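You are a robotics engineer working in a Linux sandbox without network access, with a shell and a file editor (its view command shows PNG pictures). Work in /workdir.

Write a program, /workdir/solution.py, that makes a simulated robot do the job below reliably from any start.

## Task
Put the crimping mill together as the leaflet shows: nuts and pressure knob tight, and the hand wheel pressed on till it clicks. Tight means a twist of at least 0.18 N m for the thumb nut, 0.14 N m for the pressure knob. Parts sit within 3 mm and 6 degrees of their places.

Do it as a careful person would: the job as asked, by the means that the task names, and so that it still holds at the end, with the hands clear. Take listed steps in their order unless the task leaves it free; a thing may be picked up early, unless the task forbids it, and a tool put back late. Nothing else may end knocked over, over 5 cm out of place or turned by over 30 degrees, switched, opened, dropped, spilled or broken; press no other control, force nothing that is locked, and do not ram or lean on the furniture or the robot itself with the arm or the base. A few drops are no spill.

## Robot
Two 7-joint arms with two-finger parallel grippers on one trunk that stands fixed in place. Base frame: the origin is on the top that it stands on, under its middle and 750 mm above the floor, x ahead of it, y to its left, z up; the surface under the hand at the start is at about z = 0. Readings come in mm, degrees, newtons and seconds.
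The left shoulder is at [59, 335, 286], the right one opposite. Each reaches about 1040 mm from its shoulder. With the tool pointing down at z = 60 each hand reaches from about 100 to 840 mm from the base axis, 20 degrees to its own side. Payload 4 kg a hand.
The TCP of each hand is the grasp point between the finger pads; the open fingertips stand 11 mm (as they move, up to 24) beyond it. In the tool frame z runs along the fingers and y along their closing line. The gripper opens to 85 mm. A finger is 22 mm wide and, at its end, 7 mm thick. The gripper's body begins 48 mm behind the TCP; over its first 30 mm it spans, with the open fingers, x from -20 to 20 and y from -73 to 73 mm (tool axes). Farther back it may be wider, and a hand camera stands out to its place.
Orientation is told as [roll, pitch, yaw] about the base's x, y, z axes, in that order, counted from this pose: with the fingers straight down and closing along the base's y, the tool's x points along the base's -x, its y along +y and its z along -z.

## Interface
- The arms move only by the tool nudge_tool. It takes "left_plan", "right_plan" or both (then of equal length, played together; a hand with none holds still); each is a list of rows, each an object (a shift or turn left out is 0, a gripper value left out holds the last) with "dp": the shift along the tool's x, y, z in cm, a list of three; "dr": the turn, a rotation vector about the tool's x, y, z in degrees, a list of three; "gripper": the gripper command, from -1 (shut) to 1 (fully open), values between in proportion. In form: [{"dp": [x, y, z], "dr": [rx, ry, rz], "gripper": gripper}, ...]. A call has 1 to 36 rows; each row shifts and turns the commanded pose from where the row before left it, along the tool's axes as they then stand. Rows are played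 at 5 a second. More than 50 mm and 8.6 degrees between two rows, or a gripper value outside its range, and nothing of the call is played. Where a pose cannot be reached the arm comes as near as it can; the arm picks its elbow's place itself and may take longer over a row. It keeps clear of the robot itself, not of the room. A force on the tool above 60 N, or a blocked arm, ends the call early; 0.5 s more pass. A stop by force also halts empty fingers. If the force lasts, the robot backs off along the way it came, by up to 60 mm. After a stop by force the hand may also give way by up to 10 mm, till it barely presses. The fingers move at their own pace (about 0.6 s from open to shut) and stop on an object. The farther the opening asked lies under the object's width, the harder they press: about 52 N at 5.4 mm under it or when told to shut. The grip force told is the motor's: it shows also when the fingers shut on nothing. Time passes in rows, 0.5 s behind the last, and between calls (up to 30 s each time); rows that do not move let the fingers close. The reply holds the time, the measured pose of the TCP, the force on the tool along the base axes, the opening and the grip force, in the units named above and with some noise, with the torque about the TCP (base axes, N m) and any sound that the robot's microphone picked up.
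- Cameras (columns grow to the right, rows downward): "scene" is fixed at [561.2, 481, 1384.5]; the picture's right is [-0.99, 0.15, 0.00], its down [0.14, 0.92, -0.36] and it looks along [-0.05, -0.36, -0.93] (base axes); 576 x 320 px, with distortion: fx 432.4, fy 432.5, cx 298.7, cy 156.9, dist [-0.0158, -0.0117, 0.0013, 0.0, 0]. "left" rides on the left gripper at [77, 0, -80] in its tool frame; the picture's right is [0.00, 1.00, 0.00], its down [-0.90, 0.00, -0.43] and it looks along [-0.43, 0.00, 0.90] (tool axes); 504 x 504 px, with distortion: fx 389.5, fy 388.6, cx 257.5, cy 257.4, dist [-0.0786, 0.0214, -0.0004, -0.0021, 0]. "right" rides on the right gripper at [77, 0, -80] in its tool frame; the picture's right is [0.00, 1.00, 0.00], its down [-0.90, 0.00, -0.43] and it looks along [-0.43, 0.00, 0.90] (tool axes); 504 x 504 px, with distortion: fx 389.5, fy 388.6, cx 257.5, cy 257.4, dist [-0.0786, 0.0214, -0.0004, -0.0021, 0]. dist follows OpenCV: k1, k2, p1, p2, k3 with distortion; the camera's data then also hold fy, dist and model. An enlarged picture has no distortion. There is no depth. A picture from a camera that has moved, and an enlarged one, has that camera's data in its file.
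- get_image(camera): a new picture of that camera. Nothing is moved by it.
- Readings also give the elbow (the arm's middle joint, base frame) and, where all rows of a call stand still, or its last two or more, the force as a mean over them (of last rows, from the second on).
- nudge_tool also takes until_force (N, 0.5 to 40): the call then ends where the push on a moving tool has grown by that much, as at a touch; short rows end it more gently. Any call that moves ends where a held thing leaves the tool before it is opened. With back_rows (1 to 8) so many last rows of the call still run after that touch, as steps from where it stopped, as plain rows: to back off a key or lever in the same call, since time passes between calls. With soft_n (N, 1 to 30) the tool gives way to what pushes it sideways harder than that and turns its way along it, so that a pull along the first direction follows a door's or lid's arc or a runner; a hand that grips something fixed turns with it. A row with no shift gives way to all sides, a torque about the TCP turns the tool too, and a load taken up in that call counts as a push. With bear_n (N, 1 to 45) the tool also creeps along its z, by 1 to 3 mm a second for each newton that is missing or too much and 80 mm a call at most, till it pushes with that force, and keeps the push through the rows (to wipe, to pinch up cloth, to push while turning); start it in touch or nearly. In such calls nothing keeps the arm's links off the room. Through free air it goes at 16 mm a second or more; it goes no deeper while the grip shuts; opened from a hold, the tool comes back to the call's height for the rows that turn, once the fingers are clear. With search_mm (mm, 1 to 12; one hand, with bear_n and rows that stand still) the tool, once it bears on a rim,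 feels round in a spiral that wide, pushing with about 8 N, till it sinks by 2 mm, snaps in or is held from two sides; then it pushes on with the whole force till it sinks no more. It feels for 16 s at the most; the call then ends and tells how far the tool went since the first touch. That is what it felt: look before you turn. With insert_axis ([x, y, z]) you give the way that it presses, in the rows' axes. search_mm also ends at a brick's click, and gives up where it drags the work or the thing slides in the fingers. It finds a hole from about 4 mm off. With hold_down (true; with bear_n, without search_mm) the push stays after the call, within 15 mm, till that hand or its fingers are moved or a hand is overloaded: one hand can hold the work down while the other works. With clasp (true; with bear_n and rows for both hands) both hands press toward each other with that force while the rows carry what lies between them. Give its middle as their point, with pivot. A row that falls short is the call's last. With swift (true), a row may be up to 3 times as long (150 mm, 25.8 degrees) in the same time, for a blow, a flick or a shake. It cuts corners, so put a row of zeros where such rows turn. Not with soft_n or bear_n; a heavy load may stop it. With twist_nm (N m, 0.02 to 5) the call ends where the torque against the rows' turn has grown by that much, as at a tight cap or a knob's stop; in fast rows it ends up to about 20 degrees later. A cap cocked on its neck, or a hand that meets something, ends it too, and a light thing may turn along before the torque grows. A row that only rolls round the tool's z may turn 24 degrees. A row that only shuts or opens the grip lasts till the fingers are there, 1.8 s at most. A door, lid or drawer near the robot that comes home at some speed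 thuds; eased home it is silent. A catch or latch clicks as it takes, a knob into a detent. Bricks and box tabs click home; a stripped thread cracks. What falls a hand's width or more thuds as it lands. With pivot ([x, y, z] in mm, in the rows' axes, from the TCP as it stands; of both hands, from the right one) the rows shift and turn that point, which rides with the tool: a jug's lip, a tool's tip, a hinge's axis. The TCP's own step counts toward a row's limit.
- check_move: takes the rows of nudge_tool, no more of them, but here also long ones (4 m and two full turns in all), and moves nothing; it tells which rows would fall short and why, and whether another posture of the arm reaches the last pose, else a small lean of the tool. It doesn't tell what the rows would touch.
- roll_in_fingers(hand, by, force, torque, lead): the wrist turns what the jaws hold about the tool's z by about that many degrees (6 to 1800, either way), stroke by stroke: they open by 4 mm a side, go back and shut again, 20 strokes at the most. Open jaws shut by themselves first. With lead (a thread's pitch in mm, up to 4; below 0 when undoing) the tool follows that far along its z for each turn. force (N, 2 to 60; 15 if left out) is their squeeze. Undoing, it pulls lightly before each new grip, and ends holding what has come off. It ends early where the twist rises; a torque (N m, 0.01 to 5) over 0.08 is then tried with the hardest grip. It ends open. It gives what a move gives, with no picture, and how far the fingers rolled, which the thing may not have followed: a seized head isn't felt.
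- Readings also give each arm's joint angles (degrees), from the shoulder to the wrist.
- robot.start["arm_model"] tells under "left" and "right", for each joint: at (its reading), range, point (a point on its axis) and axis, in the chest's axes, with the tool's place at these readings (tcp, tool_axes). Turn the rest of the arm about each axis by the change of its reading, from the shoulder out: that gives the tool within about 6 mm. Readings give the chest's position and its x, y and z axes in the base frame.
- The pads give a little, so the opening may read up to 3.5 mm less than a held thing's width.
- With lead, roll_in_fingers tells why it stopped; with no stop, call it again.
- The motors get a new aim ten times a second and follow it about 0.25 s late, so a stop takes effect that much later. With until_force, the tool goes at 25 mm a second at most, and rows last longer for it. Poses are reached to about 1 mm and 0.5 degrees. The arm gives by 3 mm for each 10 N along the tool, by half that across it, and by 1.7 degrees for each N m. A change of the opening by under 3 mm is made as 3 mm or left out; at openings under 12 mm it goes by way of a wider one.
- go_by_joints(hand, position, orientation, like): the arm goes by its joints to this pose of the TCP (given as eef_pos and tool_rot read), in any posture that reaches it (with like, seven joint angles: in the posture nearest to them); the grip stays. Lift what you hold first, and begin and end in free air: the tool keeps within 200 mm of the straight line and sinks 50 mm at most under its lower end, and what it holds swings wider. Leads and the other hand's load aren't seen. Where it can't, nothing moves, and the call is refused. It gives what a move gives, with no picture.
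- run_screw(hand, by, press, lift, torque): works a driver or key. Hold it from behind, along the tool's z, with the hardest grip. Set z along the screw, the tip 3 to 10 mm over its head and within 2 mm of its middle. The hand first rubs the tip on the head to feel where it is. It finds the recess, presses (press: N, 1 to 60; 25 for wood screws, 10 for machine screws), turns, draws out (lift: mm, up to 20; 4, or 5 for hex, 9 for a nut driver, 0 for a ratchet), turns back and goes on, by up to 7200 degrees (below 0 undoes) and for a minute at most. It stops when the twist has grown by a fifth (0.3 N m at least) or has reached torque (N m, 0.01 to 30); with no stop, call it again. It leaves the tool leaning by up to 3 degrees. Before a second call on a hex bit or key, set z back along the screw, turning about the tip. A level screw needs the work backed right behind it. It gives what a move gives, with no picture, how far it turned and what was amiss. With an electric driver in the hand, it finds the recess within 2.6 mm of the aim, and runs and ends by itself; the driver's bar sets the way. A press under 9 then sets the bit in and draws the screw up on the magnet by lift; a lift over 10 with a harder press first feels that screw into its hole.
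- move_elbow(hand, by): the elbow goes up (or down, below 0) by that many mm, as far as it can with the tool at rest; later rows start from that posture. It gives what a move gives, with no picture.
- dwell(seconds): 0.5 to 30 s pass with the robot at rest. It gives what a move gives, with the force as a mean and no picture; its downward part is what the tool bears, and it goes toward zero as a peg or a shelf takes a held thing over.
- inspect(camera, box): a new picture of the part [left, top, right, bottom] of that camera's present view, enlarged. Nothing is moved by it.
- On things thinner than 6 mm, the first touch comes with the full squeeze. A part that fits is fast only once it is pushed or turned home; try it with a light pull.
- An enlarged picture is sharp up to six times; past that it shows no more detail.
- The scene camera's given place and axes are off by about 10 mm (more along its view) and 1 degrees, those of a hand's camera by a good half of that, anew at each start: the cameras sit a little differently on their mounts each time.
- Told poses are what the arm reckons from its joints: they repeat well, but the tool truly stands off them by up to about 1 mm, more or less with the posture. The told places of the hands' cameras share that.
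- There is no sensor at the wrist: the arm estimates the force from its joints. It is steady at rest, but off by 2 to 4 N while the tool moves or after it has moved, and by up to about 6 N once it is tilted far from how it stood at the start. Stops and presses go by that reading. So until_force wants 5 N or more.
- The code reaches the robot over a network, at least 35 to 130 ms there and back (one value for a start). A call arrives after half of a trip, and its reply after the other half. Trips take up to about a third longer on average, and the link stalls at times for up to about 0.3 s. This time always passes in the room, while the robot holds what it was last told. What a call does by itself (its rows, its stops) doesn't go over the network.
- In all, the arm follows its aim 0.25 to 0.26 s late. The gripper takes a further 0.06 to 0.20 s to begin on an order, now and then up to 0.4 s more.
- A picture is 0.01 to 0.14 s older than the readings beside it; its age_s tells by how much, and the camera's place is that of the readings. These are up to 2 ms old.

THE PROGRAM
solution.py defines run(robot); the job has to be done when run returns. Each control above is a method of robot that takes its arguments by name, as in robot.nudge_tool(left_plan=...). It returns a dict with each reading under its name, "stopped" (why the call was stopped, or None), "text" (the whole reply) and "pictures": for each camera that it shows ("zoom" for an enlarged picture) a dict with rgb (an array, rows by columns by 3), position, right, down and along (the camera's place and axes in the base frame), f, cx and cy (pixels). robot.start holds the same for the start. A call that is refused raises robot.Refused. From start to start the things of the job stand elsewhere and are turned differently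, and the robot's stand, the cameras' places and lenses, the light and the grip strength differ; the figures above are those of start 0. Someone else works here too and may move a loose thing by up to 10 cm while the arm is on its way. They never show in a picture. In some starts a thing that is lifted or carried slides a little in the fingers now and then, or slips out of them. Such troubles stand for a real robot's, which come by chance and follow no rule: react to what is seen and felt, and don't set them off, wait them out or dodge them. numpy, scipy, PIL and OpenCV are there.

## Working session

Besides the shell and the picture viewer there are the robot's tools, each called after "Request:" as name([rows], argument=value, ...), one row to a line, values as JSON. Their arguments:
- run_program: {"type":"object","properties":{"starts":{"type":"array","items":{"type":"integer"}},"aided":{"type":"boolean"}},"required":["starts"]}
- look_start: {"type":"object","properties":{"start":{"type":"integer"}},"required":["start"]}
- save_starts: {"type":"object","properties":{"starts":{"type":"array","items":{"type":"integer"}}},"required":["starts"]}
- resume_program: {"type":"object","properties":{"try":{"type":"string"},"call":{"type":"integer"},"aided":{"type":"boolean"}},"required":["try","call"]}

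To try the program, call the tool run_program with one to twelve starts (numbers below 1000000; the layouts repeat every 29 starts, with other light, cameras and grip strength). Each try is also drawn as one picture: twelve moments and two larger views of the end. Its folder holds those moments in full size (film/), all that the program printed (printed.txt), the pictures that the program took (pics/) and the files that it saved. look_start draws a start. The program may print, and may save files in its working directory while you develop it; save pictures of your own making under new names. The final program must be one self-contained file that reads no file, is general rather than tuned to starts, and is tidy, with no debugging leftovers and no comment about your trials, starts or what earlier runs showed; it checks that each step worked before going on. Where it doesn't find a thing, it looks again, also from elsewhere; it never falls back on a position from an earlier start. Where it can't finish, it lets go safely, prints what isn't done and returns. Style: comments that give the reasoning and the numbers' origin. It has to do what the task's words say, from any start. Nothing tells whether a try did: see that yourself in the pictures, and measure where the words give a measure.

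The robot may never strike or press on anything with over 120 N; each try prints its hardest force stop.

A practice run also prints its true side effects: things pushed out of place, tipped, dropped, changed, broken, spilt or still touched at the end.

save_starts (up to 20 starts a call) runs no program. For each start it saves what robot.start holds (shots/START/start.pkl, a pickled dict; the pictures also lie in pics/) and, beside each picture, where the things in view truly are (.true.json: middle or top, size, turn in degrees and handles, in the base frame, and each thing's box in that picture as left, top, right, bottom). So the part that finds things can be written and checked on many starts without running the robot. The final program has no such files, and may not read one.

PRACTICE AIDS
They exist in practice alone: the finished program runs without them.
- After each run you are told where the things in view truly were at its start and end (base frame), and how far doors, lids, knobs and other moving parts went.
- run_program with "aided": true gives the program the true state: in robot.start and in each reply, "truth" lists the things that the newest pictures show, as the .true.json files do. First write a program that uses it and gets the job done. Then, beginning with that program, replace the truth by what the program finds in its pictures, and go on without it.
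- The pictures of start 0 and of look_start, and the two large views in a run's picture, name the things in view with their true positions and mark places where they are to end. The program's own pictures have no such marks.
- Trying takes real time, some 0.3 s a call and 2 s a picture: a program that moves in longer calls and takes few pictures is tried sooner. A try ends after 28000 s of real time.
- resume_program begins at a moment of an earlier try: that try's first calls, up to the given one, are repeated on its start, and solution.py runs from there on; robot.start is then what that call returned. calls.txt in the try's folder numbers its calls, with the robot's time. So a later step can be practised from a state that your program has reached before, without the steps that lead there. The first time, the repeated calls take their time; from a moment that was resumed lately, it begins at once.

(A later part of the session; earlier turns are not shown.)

View /tmp/v.jpg

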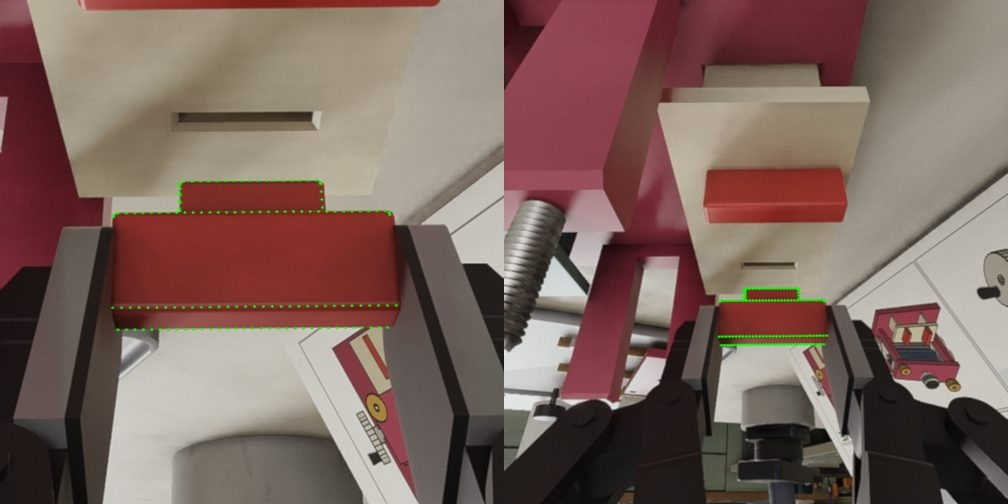

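```bash
cd /workdir/dev; wc -l m*.py x_*.py dv.py; cat m0_geom.py m1_parts.py
```

```text
   271 m0_geom.py
   356 m1_parts.py
   165 m2_fit.py
   318 m3_arm.py
   150 m4_plan.py
   213 m5_find.py
   317 m6_room.py
   526 m7_job.py
     9 m9_run.py
    14 mosaic.py
    42 x_col.py
    29 x_exp.py
   121 x_log.py
     3 x_res.py
     3 x_run.py
    68 dv.py
  2605 total
import contextlib
import copy
import functools
import itertools

import cv2
import numpy as np
from scipy.optimize import least_squares
from scipy.spatial import ConvexHull
from scipy.spatial.transform import Rotation

# ---------------------------------------------------------------- poses (4x4, mm, degrees)
EX, EY, EZ = np.eye(3)


def turn(axis, degrees):
    """The pose that turns about an axis through the origin."""
    pose = np.eye(4)
    pose[:3, :3] = cv2.Rodrigues(unit(axis) * np.radians(degrees))[0]
    return pose


def shift(*xyz):
    pose = np.eye(4)
    pose[:3, 3] = np.ravel(xyz)
    return pose


def inverse(pose):
    back = np.eye(4)
    back[:3, :3] = pose[:3, :3].T
    back[:3, 3] = -pose[:3, :3].T @ pose[:3, 3]
    return back


def carry(pose, points):
    return np.asarray(points, float) @ pose[:3, :3].T + pose[:3, 3]


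def unit(v):
    v = np.asarray(v, float)
    return v / (np.linalg.norm(v, axis=-1, keepdims=True) + 1e-12)


def small_move(twist):
    """The pose for six numbers: a shift in mm and a rotation vector in degrees."""
    pose = shift(twist[:3])
    pose[:3, :3] = Rotation.from_rotvec(np.radians(twist[3:])).as_matrix()
    return pose


def twist_of(pose):
    return np.r_[pose[:3, 3], Rotation.from_matrix(pose[:3, :3]).as_rotvec(degrees=True)]


def apart(a, b):
    """How far two poses lie apart: (mm, degrees)."""
    twist = twist_of(inverse(a) @ b)
    return np.linalg.norm(twist[:3]), np.linalg.norm(twist[3:])


def apart_in_turn(pose, poses):
    """The angle between one pose and each of many."""
    trace = (pose[:3, :3] * poses[..., :3, :3]).sum((-1, -2))
    return np.degrees(np.arccos(np.clip((trace - 1) / 2, -1, 1)))


def angle_between(a, b):
    return np.degrees(np.arccos(np.clip(unit(a) @ unit(b), -1, 1)))


def heading(v):
    return np.degrees(np.arctan2(v[1], v[0]))


def wrap(degrees):
    return (degrees + 180) % 360 - 180


def swing(a, b):
    """The least turn that lays direction a on direction b."""
    axis = np.cross(unit(a), unit(b))
    if np.linalg.norm(axis) < 1e-9:
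        axis = np.cross(a, EX if abs(unit(a)[0]) < 0.9 else EY)
    return turn(axis, angle_between(a, b))


def upright(side, up, origin=(0, 0, 0)):
    """The pose whose z is up and whose y lies as near to side as it can."""
    z = unit(up)
    x = unit(np.cross(side, z))
    pose = shift(origin)
    pose[:3, :3] = np.c_[x, np.cross(z, x), z]
    return pose


def turned_about(pose, rotation, point):
    return shift(point) @ rotation @ shift(-np.asarray(point)) @ pose


def levelled(pose):
    return upright(pose[:3, 1], EZ, pose[:3, 3])


def information_about(axes, spread):
    """A spread (mm, degrees) that holds in these axes, given in a part's own, as an information matrix for the part."""
    back = axes[:3, :3].T
    lever = np.cross(np.eye(3), axes[:3, 3]).T * np.pi / 180
    change = np.block([[back, back @ lever], [np.zeros((3, 3)), back]])
    return change.T @ np.diag(1 / np.square(np.array(spread, float))) @ change


# ---------------------------------------------------------------- shapes
class Shape:
    """A thing as the program knows it: edges to match in pictures, and boxes and rods that hide and block."""

    def __init__(self, spacing=2.0, rough=0.2, backdrop=False):
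        """spacing is that of the edge points, and rough how far the true edges stray from them (mm), as on a knurl.

        A backdrop is a thing in whose outline others are to be sought.
        """
        self.spacing, self.rough, self.backdrop = spacing, rough, backdrop
        self.points, self.tangents, self.sunk = np.zeros((0, 3)), np.zeros((0, 3)), np.zeros(0)
        self.boxes, self.rods, self.outlined = [], [], []

    def add_edge(self, points, tangents, sunk=0.0):
        """sunk is the depth of an edge that lies in a hollow which the boxes leave out."""
        self.points, self.tangents = np.vstack([self.points, points]), np.vstack([self.tangents, tangents])
        self.sunk = np.r_[self.sunk, np.full(len(points), sunk)]

    def line(self, a, b, sunk=0.0):
        a, b = np.array(a, float), np.array(b, float)
        count = max(1, int(np.linalg.norm(b - a) / self.spacing))
        at = (np.arange(count)[:, None] + 0.5) / count
        self.add_edge(a + (b - a) * at, np.tile(unit(b - a), (count, 1)), sunk)

    def rectangle(self, x0, x1, y0, y1, z, sunk=0.0):
        corners = [(x0, y0, z), (x1, y0, z), (x1, y1, z), (x0, y1, z)]
        for a, b in zip(corners, corners[1:] + corners[:1]):
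            self.line(a, b, sunk)

    def slot(self, x, y, z, half_width, half_length, chamfer):
        """A slot along y in a top face: the outer and the inner edge of its chamfer."""
        for wider in (0, chamfer):
            self.rectangle(x - half_width - wider, x + half_width + wider, y - half_length - wider,
                           y + half_length + wider, z - chamfer + wider, chamfer - wider)

    def arc(self, centre, axis, radius, first=0, last=360, least=4):
        """Part of a circle round a coordinate axis (0, 1 or 2); angles count from the next axis."""
        u, v = np.eye(3)[(axis + 1) % 3], np.eye(3)[(axis + 2) % 3]
        count = max(least, int(np.radians(last - first) * radius / self.spacing))
        at = np.radians(first + (last - first) * (np.arange(count)[:, None] + 0.5) / count)
        self.add_edge(centre + radius * (np.cos(at) * u + np.sin(at) * v), np.cos(at) * v - np.sin(at) * u)

    def box(self, x0, x1, y0, y1, z0, z1, edges=True):
        low, high = np.minimum((x0, y0, z0), (x1, y1, z1)), np.maximum((x0, y0, z0), (x1, y1, z1))
        self.boxes.append((shift((low + high) / 2), (high - low) / 2))
        if edges:
            self.rectangle(x0, x1, y0, y1, z0)
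            self.rectangle(x0, x1, y0, y1, z1)
            for x, y in itertools.product((x0, x1), (y0, y1)):
                self.line((x, y, z0), (x, y, z1))

    def rod(self, centre, axis, first, last, radius, rims=(1, 1), outline=True):
        """A cylinder along a coordinate axis, from centre + first to centre + last."""
        along = np.eye(3)[axis]
        entry = (shift(centre + along * (first + last) / 2) @ swing(EZ, along), radius, abs(last - first) / 2)
        self.rods.append(entry)
        if outline:
            self.outlined.append(entry)
        for end, wanted in zip((first, last), rims):
            if wanted:
                self.arc(centre + along * end, axis, radius)

    def include(self, other, pose):
        """Adds another shape, which stands at this pose."""
        self.add_edge(carry(pose, other.points), other.tangents @ pose[:3, :3].T, other.sunk)
        for mine, its in ((self.boxes, other.boxes), (self.rods, other.rods), (self.outlined, other.outlined)):
            mine += [(pose @ place, *sizes) for place, *sizes in its]

    def edges_from(self, eye):
        """The edge points that this eye sees and their tangents, with the outlines that the rods have from there."""
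        points, tangents = [self.points], [self.tangents]
        for pose, radius, half in self.outlined:
            local = carry(inverse(pose), eye)
            reach = np.hypot(*local[:2])
            if reach > 1.5 * radius:
                count = max(2, int(2 * half / self.spacing))
                z = ((np.arange(count) + 0.5) / count * 2 - 1) * half
                for side in (-1, 1):
                    at = np.arctan2(local[1], local[0]) + side * np.arccos(radius / reach)
                    touch = np.tile((radius * np.cos(at), radius * np.sin(at)), (count, 1))
                    points.append(carry(pose, np.c_[touch, z]))
                    tangents.append(np.tile(pose[:3, 2], (count, 1)))
        points, tangents = np.vstack(points), np.vstack(tangents)
        probes = points.copy()
        probes[:len(self.sunk), 2] += self.sunk
        seen = (self.entry(eye, probes, -0.15) >= 1) & (np.abs((unit(points - eye) * tangents).sum(1)) < 0.97)
        return points[seen], tangents[seen]

    def entry(self, eye, points, margin):
        """Where the ray from the eye (0) through each point (1) enters the shape, grown by the margin; inf for a miss."""
        first = np.full(len(points), np.inf)
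        with np.errstate(divide="ignore", invalid="ignore"):
            for pose, half in self.boxes:
                start, ray = (eye - pose[:3, 3]) @ pose[:3, :3], (points - eye) @ pose[:3, :3]
                t0, t1 = (-half - margin - start) / ray, (half + margin - start) / ray
                enter, leave = np.minimum(t0, t1).max(1), np.maximum(t0, t1).min(1)
                first = np.where((enter < leave) & (leave > 0) & (enter < first), enter, first)
            for pose, radius, half in self.rods:
                start, ray = (eye - pose[:3, 3]) @ pose[:3, :3], (points - eye) @ pose[:3, :3]
                a, b = (ray[:, :2] ** 2).sum(1), ray[:, :2] @ start[:2]
                root = np.sqrt(b * b - a * (start[:2] @ start[:2] - (radius + margin) ** 2))
                t0, t1 = (-half - margin - start[2]) / ray[:, 2], (half + margin - start[2]) / ray[:, 2]
                enter = np.maximum((-b - root) / a, np.minimum(t0, t1))
                leave = np.minimum((-b + root) / a, np.maximum(t0, t1))
                first = np.where((enter < leave) & (leave > 0) & (enter < first), enter, first)
        return first

    def sketch(self, eye):
        """A thinned-out look from the eye's side: 100 edge points, their tangents, and 60 points on the faces."""
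        return self.sketch_from(tuple(np.rint(unit(eye - self.middle) * 8)))

    @functools.cache
    def sketch_from(self, direction):
        eye = self.middle + 20 * self.radius * unit(direction)
        points, tangents = self.edges_from(eye)
        # Edges of a rare direction get more than their share, else any long line would match a long part.
        axes = np.abs(tangents).argmax(1)
        shares = np.cumsum(np.bincount(axes)[axes] ** -0.5)
        some = np.searchsorted(shares, (np.arange(100) + 0.5) / 100 * shares[-1])
        faces = self.skin[self.entry(eye, self.skin, -0.15) >= 1]
        return points[some], tangents[some], faces[np.linspace(0, len(faces) - 1, 60).astype(int)]

    def skin(self):
        """Points all over the surface, 4 mm apart, and wider apart on what is bulky."""
        def spread(half, step):
            return np.linspace(-half, half, int(np.ceil(2 * half / step)) + 1)

        points = []
        for pose, half in self.boxes:
            step = max(4.0, half.max() / 12)
            grid = np.stack(np.meshgrid(*[spread(h, step) for h in half]), -1).reshape(-1, 3)
            points.append(carry(pose, grid[np.isclose(np.abs(grid), half).any(1)]))
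        for pose, radius, half in self.rods:
            step = max(4.0, radius / 4)
            rings = [(radius, z) for z in spread(half, step)]
            rings += [(r, z) for r in np.arange(radius - step, 0, -step) for z in (-half, half)]
            for r, z in rings:
                at = spread(np.pi, step / max(r, 2 * step))
                points.append(carry(pose, np.c_[r * np.cos(at), r * np.sin(at), np.full(len(at), z)]))
        return np.vstack(points)

    def corners(self):
        """For each box and rod, the points that span it."""
        cube, at = np.array(list(itertools.product((-1, 1), repeat=3))), np.radians(np.arange(0, 720, 30))
        drum = np.c_[np.cos(at), np.sin(at), np.repeat((-1, 1), 12)]
        return ([carry(pose, cube * half) for pose, half in self.boxes]
                + [carry(pose, drum * (radius, radius, half)) for pose, radius, half in self.rods])

    def middle(self):
        return (self.skin.min(0) + self.skin.max(0)) / 2

    def radius(self):
        return np.linalg.norm(self.skin - self.middle, axis=1).max()


# ---------------------------------------------------------------- the kit
# All sizes were measured on the parts with the hand cameras. A part's own axes are those that it has in the
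# finished mill: x along the rollers toward the hand wheel, y from the feed table to the delivery table, z up.
ORIGIN = np.zeros(3)
SIDES = (-1, 1)
BASE_TOP, SILL_TOP, TABLE_TOP, POST_TOP, YOKE_TOP, STUD_TOP = 14.0, 22.0, 47.0, 90.0, 98.0, 110.6
BASE_HALF, TRAY_HALF, TRAY_FLOOR = (75, 80), (133, 153), 5.0
STUDS = ((60, -20), (-60, 20))
LEAFLET_LEAN, TALLEST = 60.0, 270.0     # the leaflet is the tallest thing; till it is found, the hands stay above that


def frame_shape():
    shape = Shape(2.37)
    shape.box(-75, 75, -80, 80, 2, BASE_TOP)
    for sx, sy in itertools.product(SIDES, SIDES):
        shape.slot(36 * sx, 52 * sy, BASE_TOP, 2.25, 17.3, 1.2)
        # A post, with a chamfer of 1.5 x 2 mm on the three sides that lead a bearing in.
        x0, x1, y0, y1, neck = 54 * sx, 66 * sx, 10.4 * sy, 30 * sy, POST_TOP - 2
        shape.box(x0, x1, y0, y1, BASE_TOP, neck, edges=False)
        shape.box(x0 + 1.5 * sx, x1 - 1.5 * sx, y0 + 1.5 * sy, y1, BASE_TOP, POST_TOP, edges=False)
        shape.rectangle(x0 + 1.5 * sx, x1 - 1.5 * sx, y0 + 1.5 * sy, y1, POST_TOP)
        shape.line((x0, y0, neck), (x1, y0, neck))
        for x in (x0, x1):
            shape.line((x, y0, SILL_TOP), (x, y0, neck))
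            shape.line((x, y1, BASE_TOP), (x, y1, neck))
            shape.line((x, y0, neck), (x, y1, neck))
    for x, y in STUDS:
        shape.box(x - 6, x + 6, -10.4, 10.4, BASE_TOP, SILL_TOP, edges=False)
        for face in (x - 6, x + 6):
            shape.line((face, -10.4, SILL_TOP), (face, 10.4, SILL_TOP))
        shape.rod(np.array([x, y, 0]), 2, POST_TOP, STUD_TOP - 1, 3, rims=(0, 0))
        shape.arc(np.array([x, y, STUD_TOP]), 2, 2.3, least=10)
    return shape


def table_shape(slotted):
    shape = Shape(2.37)
    shape.box(-48, 48, -25, 25, 35, 41)
    for sx in SIDES:
        shape.box(34 * sx, 38 * sx, -17, 17, 0, 35)
        if slotted:
            shape.slot(24 * sx, -3, 41, 1.7, 10.3, 1.0)
    return shape


def guide_shape():
    shape = Shape(1.13)
    shape.box(-4, 4, -19, 19, -3.7, 10)
    shape.box(-1.5, 1.5, -10.1, 10.1, -10, -3.7)
    return shape


def bearing_shape(height, notches):
    """An H seen from above, whose grooves take the posts; notches tells the ends (-1, 1) that take a shaft."""
    shape = Shape(1.13)
    thick, wide, core, groove, notch, top = 9.4, 14.0, 10.0, 6.4, 4.25, height / 2
    for sy in SIDES:
        shape.box(-thick, thick, sy * notch, sy * core, -top, top, edges=False)
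        for sx in SIDES:
            shape.box(sx * groove, sx * thick, sy * core, sy * wide, 1.5 - top, top - 1.5, edges=False)
            shape.box(sx * (groove + 1.2), sx * thick, sy * core, sy * wide, -top, top, edges=False)
< truncated lines 351-352 >
...  shape.line((sx * groove, sy * wide, 1 - top), (sx * groove, sy * wide, top - 1))
            for sz in SIDES:
                shape.line((sx * thick, sy * notch * (sz in notches), sz * top), (sx * thick, sy * wide, sz * top))
                shape.line((sx * thick, sy * wide, sz * top), (sx * (groove + 1), sy * wide, sz * top))
                shape.line((sx * groove, sy * core, sz * (top - 1)), (sx * groove, sy * wide, sz * (top - 1)))
        for sz in SIDES:
            shape.line((-groove, sy * core, sz * top), (groove, sy * core, sz * top))
            if sz in notches:
                shape.line((-thick, sy * notch, sz * top), (thick, sy * notch, sz * top))
    shape.box(-thick, thick, -notch, notch, notch * (-1 in notches) - top, top - notch * (1 in notches), edges=False)
    for sz, sx in itertools.product(notches, SIDES):
        shape.arc(np.array([sx * thick, 0, sz * top]), 0, notch, *((200, 340) if sz > 0 else (20, 160)))
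    return shape


def roller_shape(driven):
    """The fluted drum, and at -x the gear; the tips of the teeth make its outline, their flanks its rims."""
    shape = Shape(1.87, rough=0.3)
    shape.rod(ORIGIN, 0, -48.5, 48.5, 13.95, rims=(0, 0))
    shape.rod(ORIGIN, 0, -49.1, 49.1, 12.7, outline=False)
    shape.rod(ORIGIN, 0, -72, -49.1, 4, rims=(0, 0))
    shape.rod(ORIGIN, 0, -80.7, -72.1, 14.8, rims=(0, 0))
    for x in (-80.9, -71.9):
        shape.arc(x * EX, 0, 14)
    shape.rod(ORIGIN, 0, -83, -80.7, 4, rims=(1, 0))
    if driven:
        shape.rod(ORIGIN, 0, 49.1, 73, 4, rims=(0, 0))
        shape.rod(ORIGIN, 0, 73, 80, 7.5)
        shape.rod(ORIGIN, 0, 80, 91, 4, rims=(0, 1))
    else:
        shape.rod(ORIGIN, 0, 49.1, 69, 4, rims=(0, 1))
    return shape


def bar_shape():
    shape = Shape(2.37)
    shape.box(-66.6, 66.6, -9.6, 9.6, -3.9, 3.9)
    for sx in SIDES:
        shape.box(66.6 * sx, 70.6 * sx, -13.8, 13.8, -3.9, 3.9)
    return shape


def yoke_shape():
    shape = Shape(2.37)
    shape.box(-70, 70, -28, 28, -4, 4)
    for (x, y), radius in zip(STUDS + ((0, 0),), (3.75, 3.75, 4.3)):
        for z in (-4, 4):
            shape.arc(np.array([x, y, z]), 2, radius, least=16)
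    return shape


def nut_shape():
    shape = Shape(1.13, rough=0.35)
    shape.rod(ORIGIN, 2, 5.8, 14.3, 12.8, rims=(1, 0))
    shape.rod(ORIGIN, 2, 0, 5.8, 7, rims=(1, 0))
    shape.arc(15 * EZ, 2, 12.1)
    for z in (0, 15):
        shape.arc(z * EZ, 2, 3.2)
    return shape


def knob_shape():
    shape = Shape(1.13, rough=0.65)
    shape.rod(ORIGIN, 2, 21.9, 33.9, 16.8, rims=(1, 0))
    shape.rod(ORIGIN, 2, 0, 21.9, 4, rims=(1, 0))
    shape.arc(34.9 * EZ, 2, 16.0)
    return shape


def wheel_shape():
    shape = Shape(1.13, rough=0.55)
    shape.rod(ORIGIN, 0, -6, 6, 22.8)
    shape.arc(6 * EX, 0, 4.24)
    shape.arc(-6 * EX, 0, 5.3)
    shape.rod(15 * EZ, 0, 6, 22, 4.6, rims=(0, 1))
    return shape


def tray_shape(fixtures):
    """A tray of 266 x 306 mm with its wooden fixtures (x, y, half sizes, top)."""
    shape = Shape(5.0, rough=0.8, backdrop=True)
    shape.box(-133, 133, -153, 153, 0, 5, edges=False)
    for side in SIDES:
        shape.box(128 * side, 133 * side, -153, 153, 0, 10, edges=False)
        shape.box(-133, 133, 148 * side, 153 * side, 0, 10, edges=False)
        shape.line((133 * side, -135, 10), (133 * side, 135, 10))
        shape.line((-115, 153 * side, 10), (115, 153 * side, 10))
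    for x, y, half_x, half_y, top in fixtures:
        shape.box(x - half_x, x + half_x, y - half_y, y + half_y, 5, top, edges=False)
        shape.rectangle(x - half_x, x + half_x, y - half_y, y + half_y, top)
    return shape


def leaflet_shape():
    """The board of 420 x 302 mm that leans back, from the middle of its foot; with the grid printed on it."""
    shape, lean = Shape(6.0), turn(EX, LEAFLET_LEAN)
    shape.boxes.append((lean @ shift(0, 152.5, -3), np.array([210, 152.5, 2.5])))
    for u in (-210, 210, *(80.7 * (np.arange(6) - 2.5))):
        shape.line(carry(lean, (u, 10, 0)), carry(lean, (u, 272.5, 0)))
    for v in (3, 305, *(10 + 87.5 * np.arange(4))):
        shape.line(carry(lean, (-200, v, 0)), carry(lean, (200, v, 0)))
    return shape


def stand_shape():
    """What of the robot itself stands on the table: the mast in its middle and the feet of the arms."""
    shape = Shape()
    shape.rod(ORIGIN, 2, 0, 330, 55, rims=(0, 0), outline=False)
    for side in SIDES:
        shape.rod(np.array([60, 330 * side, 0]), 2, 0, 330, 50, rims=(0, 0), outline=False)
    return shape


class Faces:
    """Two opposite faces to grip, width apart along the axis across, and the patch of them that the pads should cover.

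    enough is the part of the patch (mm^2) that makes a sure grip; fits tells whether the fingers are then out of
    the way at the part's seat. axes has its origin in the patch's middle and its y across.
    """

    def __init__(self, across, width, centre, half, enough, fits=True):
        self.width, self.enough, self.fits = width, enough, fits
        self.axes = upright(across, EX if across[2] else EZ, centre)
        steps = [np.arange(0.25 - h, h, 0.5) if h else np.zeros(1) for h in half]
        self.patch = centre + np.stack(np.meshgrid(*steps), -1).reshape(-1, 3)

    def turned(self, pose):
        other = copy.copy(self)
        other.axes, other.patch = pose @ self.axes, carry(pose, self.patch)
        return other

    def hold(self, grip):
        """How sure the grip is (0 to 1) with the tool at this pose in the part's axes."""
        x, _, z = carry(inverse(grip), self.patch).T
        return min(1.0, 0.25 * np.count_nonzero((np.abs(x) < 11) & (z < finger_tip(self.width) - 0.5)) / self.enough)


HALF_TURN = [np.eye(4), turn(EZ, 180)]
ANY_WAY_UP = HALF_TURN + [turn(EX, 180), turn(EY, 180)]


def all_round(axis):
    return [turn(axis, degrees) for degrees in range(0, 360, 15)]


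class Kind:
    """A kind of part.

    twins are the turns that leave it the same, round the axis (0 or 2) that it is round about, if any.
    It comes to its seat from the side that way points to, begins to engage entry mm before the seat, and may be
    let go up to drop mm above it, guided as it is there. The last tight mm are pressed, or screwed where there is
    a thread (its pitch in mm, the twist to give in N m). stored are its poses on the trays' wooden fixtures.
    Over the span of x that black gives, it is black instead of its colour.
    """

    def __init__(self, name, shape, colour, twins, faces=(), seats=(), entry=0.0, drop=0.0, round_about=None, way=EZ,
                 stored=(), black=(0, 0), tight=0.0, thread=None):
        self.name, self.shape, self.colour, self.twins, self.way, self.stored = name, shape, colour, twins, way, list(stored)
        self.seats, self.entry, self.drop, self.round_about = seats, entry, drop, round_about
        self.tight, self.thread = tight, thread
        self.faces = list(faces) if round_about is None else [f.turned(t) for f in faces for t in twins[:12]]
        self.middle, self.radius, self.black = shape.middle, shape.radius, black

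    def patches(self, eye):
        """Points that this eye (own axes) should see in each colour, drawn in so that none falls on the background."""
        faces = self.shape.sketch(eye)[2]
        black = (faces[:, 0] > self.black[0]) & (faces[:, 0] < self.black[1])
        groups = [(self.colour, faces[~black])] + [("black", faces[black])] * int(black.sum() > 1)
        return [(colour, 0.8 * points + 0.2 * points.mean(0)) for colour, points in groups]

    def laid(self, rotation, height=0.0):
        """The pose with this rotation that has the middle over the origin and the lowest point at this height."""
        return shift(*-carry(rotation, self.middle)[:2], height - carry(rotation, self.shape.skin)[:, 2].min()) @ rotation

    def rests(self):
        """The ways that the part can lie on a level top, upright first: on each face of its hull that holds it."""
        planes, weight, rests = ConvexHull(self.shape.skin).equations, self.shape.skin.mean(0), []
        for plane in planes[np.argsort(planes[:, 2])]:
            down, height = plane[:3], -plane @ (*weight, 1)
            # Nothing stays on end with its weight more than 40 mm up.
            if height < 40 and (planes @ (*(weight + height * down), 1)).max() < 0.3 and all(
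                    angle_between(twin[:3, :3] @ down, -rest[2, :3]) > 14 for rest in rests for twin in self.twins):
                rests.append(self.laid(swing(down, -EZ)))
        return rests

    def tilt(self, pose):
        """By how many degrees a part at this pose lies off the way up that it has in the mill."""
        return min(angle_between((pose @ twin)[:3, 2], EZ) for twin in self.twins)

    def period(self, rest):
        """By how many degrees a part that lies so has to be turned about the vertical to look the same."""
        if self.round_about == 2 and abs(rest[2, 2]) > 0.99:
            return 1
        return 360 if self.unlike(rest, turn(EZ, 180) @ rest) else 180

    def unlike(self, a, b):
        """Whether two poses differ by more than a fit makes good, or the part's symmetry."""
        if np.linalg.norm(carry(a, self.middle) - carry(b, self.middle)) > max(4.0, 0.15 * self.radius):
            return True
        return apart_in_turn(a, b @ np.array(self.twins)).min() > 14


def table_kind(name, colour, slotted, y):
    return Kind(name, table_shape(slotted), colour, HALF_TURN[:2 - slotted], [Faces(EY, 50, (0, 0, 38), (9, 0, 3), 100)],
                [shift(0, y, TABLE_TOP - 41)], entry=BASE_TOP + 41 - TABLE_TOP, drop=1.0)


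def bearing_kind(name, colour, height, notches, bottom, drop):
    faces = [Faces(EX, 18.8, ORIGIN, (0, 9, height / 2), 190),
             Faces(EY, 28, ORIGIN, (9, 0, height / 2), 190, fits=False),
             Faces(EZ, height, ORIGIN, (9, 9, 0), 190, fits=False)]
    # It has 0.4 mm of play on the posts and is kept to the outer end of that, since the rollers end 0.6 mm from it.
    return Kind(name, bearing_shape(height, notches), colour, ANY_WAY_UP if len(notches) == 2 else HALF_TURN, faces,
                [shift(x, 0, bottom + height / 2) for x in (-60.3, 60.3)], entry=POST_TOP - bottom, drop=drop)


def roller_kind(name, colour, driven, height):
    return Kind(name, roller_shape(driven), colour, all_round(EX), [Faces(EY, 27.5, ORIGIN, (9, 0, 2), 72)],
                [shift(0, 0, height)], entry=POST_TOP + 4 - height, drop=10.0, round_about=0,
                stored=[shift(0, 0, 25)], black=(-81.5, -71.5))


FRAME = Kind("frame", frame_shape(), "crimson", HALF_TURN)
FEED = table_kind("feed table", "pale", True, -52)
DELIVERY = table_kind("delivery table", "teal", False, 52)
GUIDE = Kind("paper guide", guide_shape(), "red", HALF_TURN,
             [Faces(EX, 8, (0, 0, 3.5), (0, 9, 6.5), 190), Faces(EY, 38, (0, 0, 3.5), (4, 0, 6.5), 150)],
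             [shift(x, -55, TABLE_TOP + 3.7) for x in (-24, 24)], entry=6.3, drop=1.0)
LOW = bearing_kind("low bearing", "brass", 12.3, (1,), SILL_TOP, 24.0)
LOWER = roller_kind("lower roller", "steel", True, 34.05)
MIDDLE = bearing_kind("middle bearing", "pale", 27.3, (-1, 1), 34.3, 3.0)
UPPER = roller_kind("upper roller", "blue", False, 61.35)
TOP = bearing_kind("top bearing", "black", 18.0, (-1,), 61.6, 7.0)
BAR = Kind("pressure bar", bar_shape(), "steel", ANY_WAY_UP, [Faces(EY, 19.2, ORIGIN, (9, 0, 4), 130)],
           [shift(0, 0, 83.6)], entry=10.4, drop=2.0, stored=[shift(0, 0, 18)])
YOKE = Kind("yoke", yoke_shape(), "crimson", HALF_TURN, [Faces(EY, 56, ORIGIN, (9, 0, 4), 130)],
            [shift(0, 0, 94)], entry=STUD_TOP - POST_TOP, drop=2.0, stored=[shift(0, 0, 18)])
# Nuts (M6) and knob (M8) get twice the twist that is asked for, since the wrist reads it only to 0.12 N m.
NUT = Kind("thumb nut", nut_shape(), "brass", all_round(EZ), [Faces(EY, 25.6, (0, 0, 10.4), (3, 0, 4.5), 50)],
           [shift(x, y, YOKE_TOP) for x, y in STUDS], entry=STUD_TOP - YOKE_TOP, round_about=2, tight=5.7, thread=(1.0, 0.38))
KNOB = Kind("pressure knob", knob_shape(), "black", all_round(EZ), [Faces(EY, 33.6, (0, 0, 28.4), (3, 0, 6), 66)],
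            [shift(0, 0, 88.2)], entry=9.8, round_about=2, stored=[shift(0, 0, 8.6)], tight=5.6, thread=(1.25, 0.31))
WHEEL = Kind("hand wheel", wheel_shape(), "pale", all_round(EX), [Faces(EY, 45.6, ORIGIN, (6, 0, 3), 72)],
             [shift(85, 0, 34.05)], entry=12.0, round_about=0, way=EX,
             stored=[shift(0, 0, 30) @ crank for crank in all_round(EX)[::2]], black=(9, 23), tight=2.0)
# The leaflet's steps 2 to 13, in its order.
PARTS = (FEED, DELIVERY, GUIDE, LOW, LOWER, MIDDLE, UPPER, TOP, BAR, YOKE, NUT, KNOB, WHEEL)

ROLLER_TRAY = Kind("roller tray", tray_shape([(-101, -71, 12, 50, 13)] + [
    (x, y, 3, 15, 28) for x in (-48, 72) for y in (46, 114)]), "grey", HALF_TURN[:1])
YOKE_TRAY = Kind("yoke tray", tray_shape([(-85, 75, 3, 70, 14), (-5, 75, 3, 70, 14), (85, 25, 15, 15, 19),
                                          (75, 100, 14, 22, 16)]), "grey", HALF_TURN[:1])
BARE_TRAY = Kind("tray", tray_shape([]), "grey", HALF_TURN)
STAND = Kind("robot's stand", stand_shape(), "pale", HALF_TURN[:1])
LEAFLET = Kind("leaflet", leaflet_shape(), "pale", HALF_TURN[:1])


class Thing:
    """One thing in the room; seat is its pose in the frame's axes once it has been fitted there."""

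    def __init__(self, kind, pose):
        self.kind, self.pose, self.seat = kind, pose, None
        self.set_down = False       # whether a hand has laid it where it is
        self.lost = False           # whether it has gone missing; pose is then where it was last

    @property
    def middle(self):
        return carry(self.pose, self.kind.middle)


def finger_tip(opening):
    """How far the tips stand beyond the TCP: 11 mm when open and 24 mm when shut, on links of 57.5 mm."""
    return 11.5 + np.sqrt(57.5 ** 2 - (37 - (85 - opening) / 2) ** 2) - 44


@functools.cache
def hand_shape(opening, whole=True):
    """The gripper at this opening (whole mm) in the tool's axes; whole adds what its camera can't see."""
    shape, inner, tip = Shape(), opening / 2, finger_tip(opening)
    for side in SIDES:
        shape.box(-11, 11, side * inner, side * (inner + 7), tip - 37.5, tip, edges=False)
        shape.box(-7.5, 7.5, side * inner, side * (inner + 13.5), tip - 38, tip - 7, edges=False)
        shape.box(-14, 14, side * (inner + 2), side * (inner + 35), tip - 65, tip - 37, edges=False)
        shape.box(-19.5, 19.5, side * min(inner + 2, 13), side * (inner + 13), -60, tip - 39, edges=False)
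    shape.box(-20, 20, -73, 73, -95, -48, edges=False)
    if whole:
        shape.box(64, 100, -16, 16, -115, -74, edges=False)
        shape.box(-57, -32, -25, 25, -123, -79, edges=False)
        shape.rod(ORIGIN, 2, -170, -90, 45, rims=(0, 0), outline=False)
        shape.rod(ORIGIN, 2, -360, -170, 68, rims=(0, 0), outline=False)
    return shape
```

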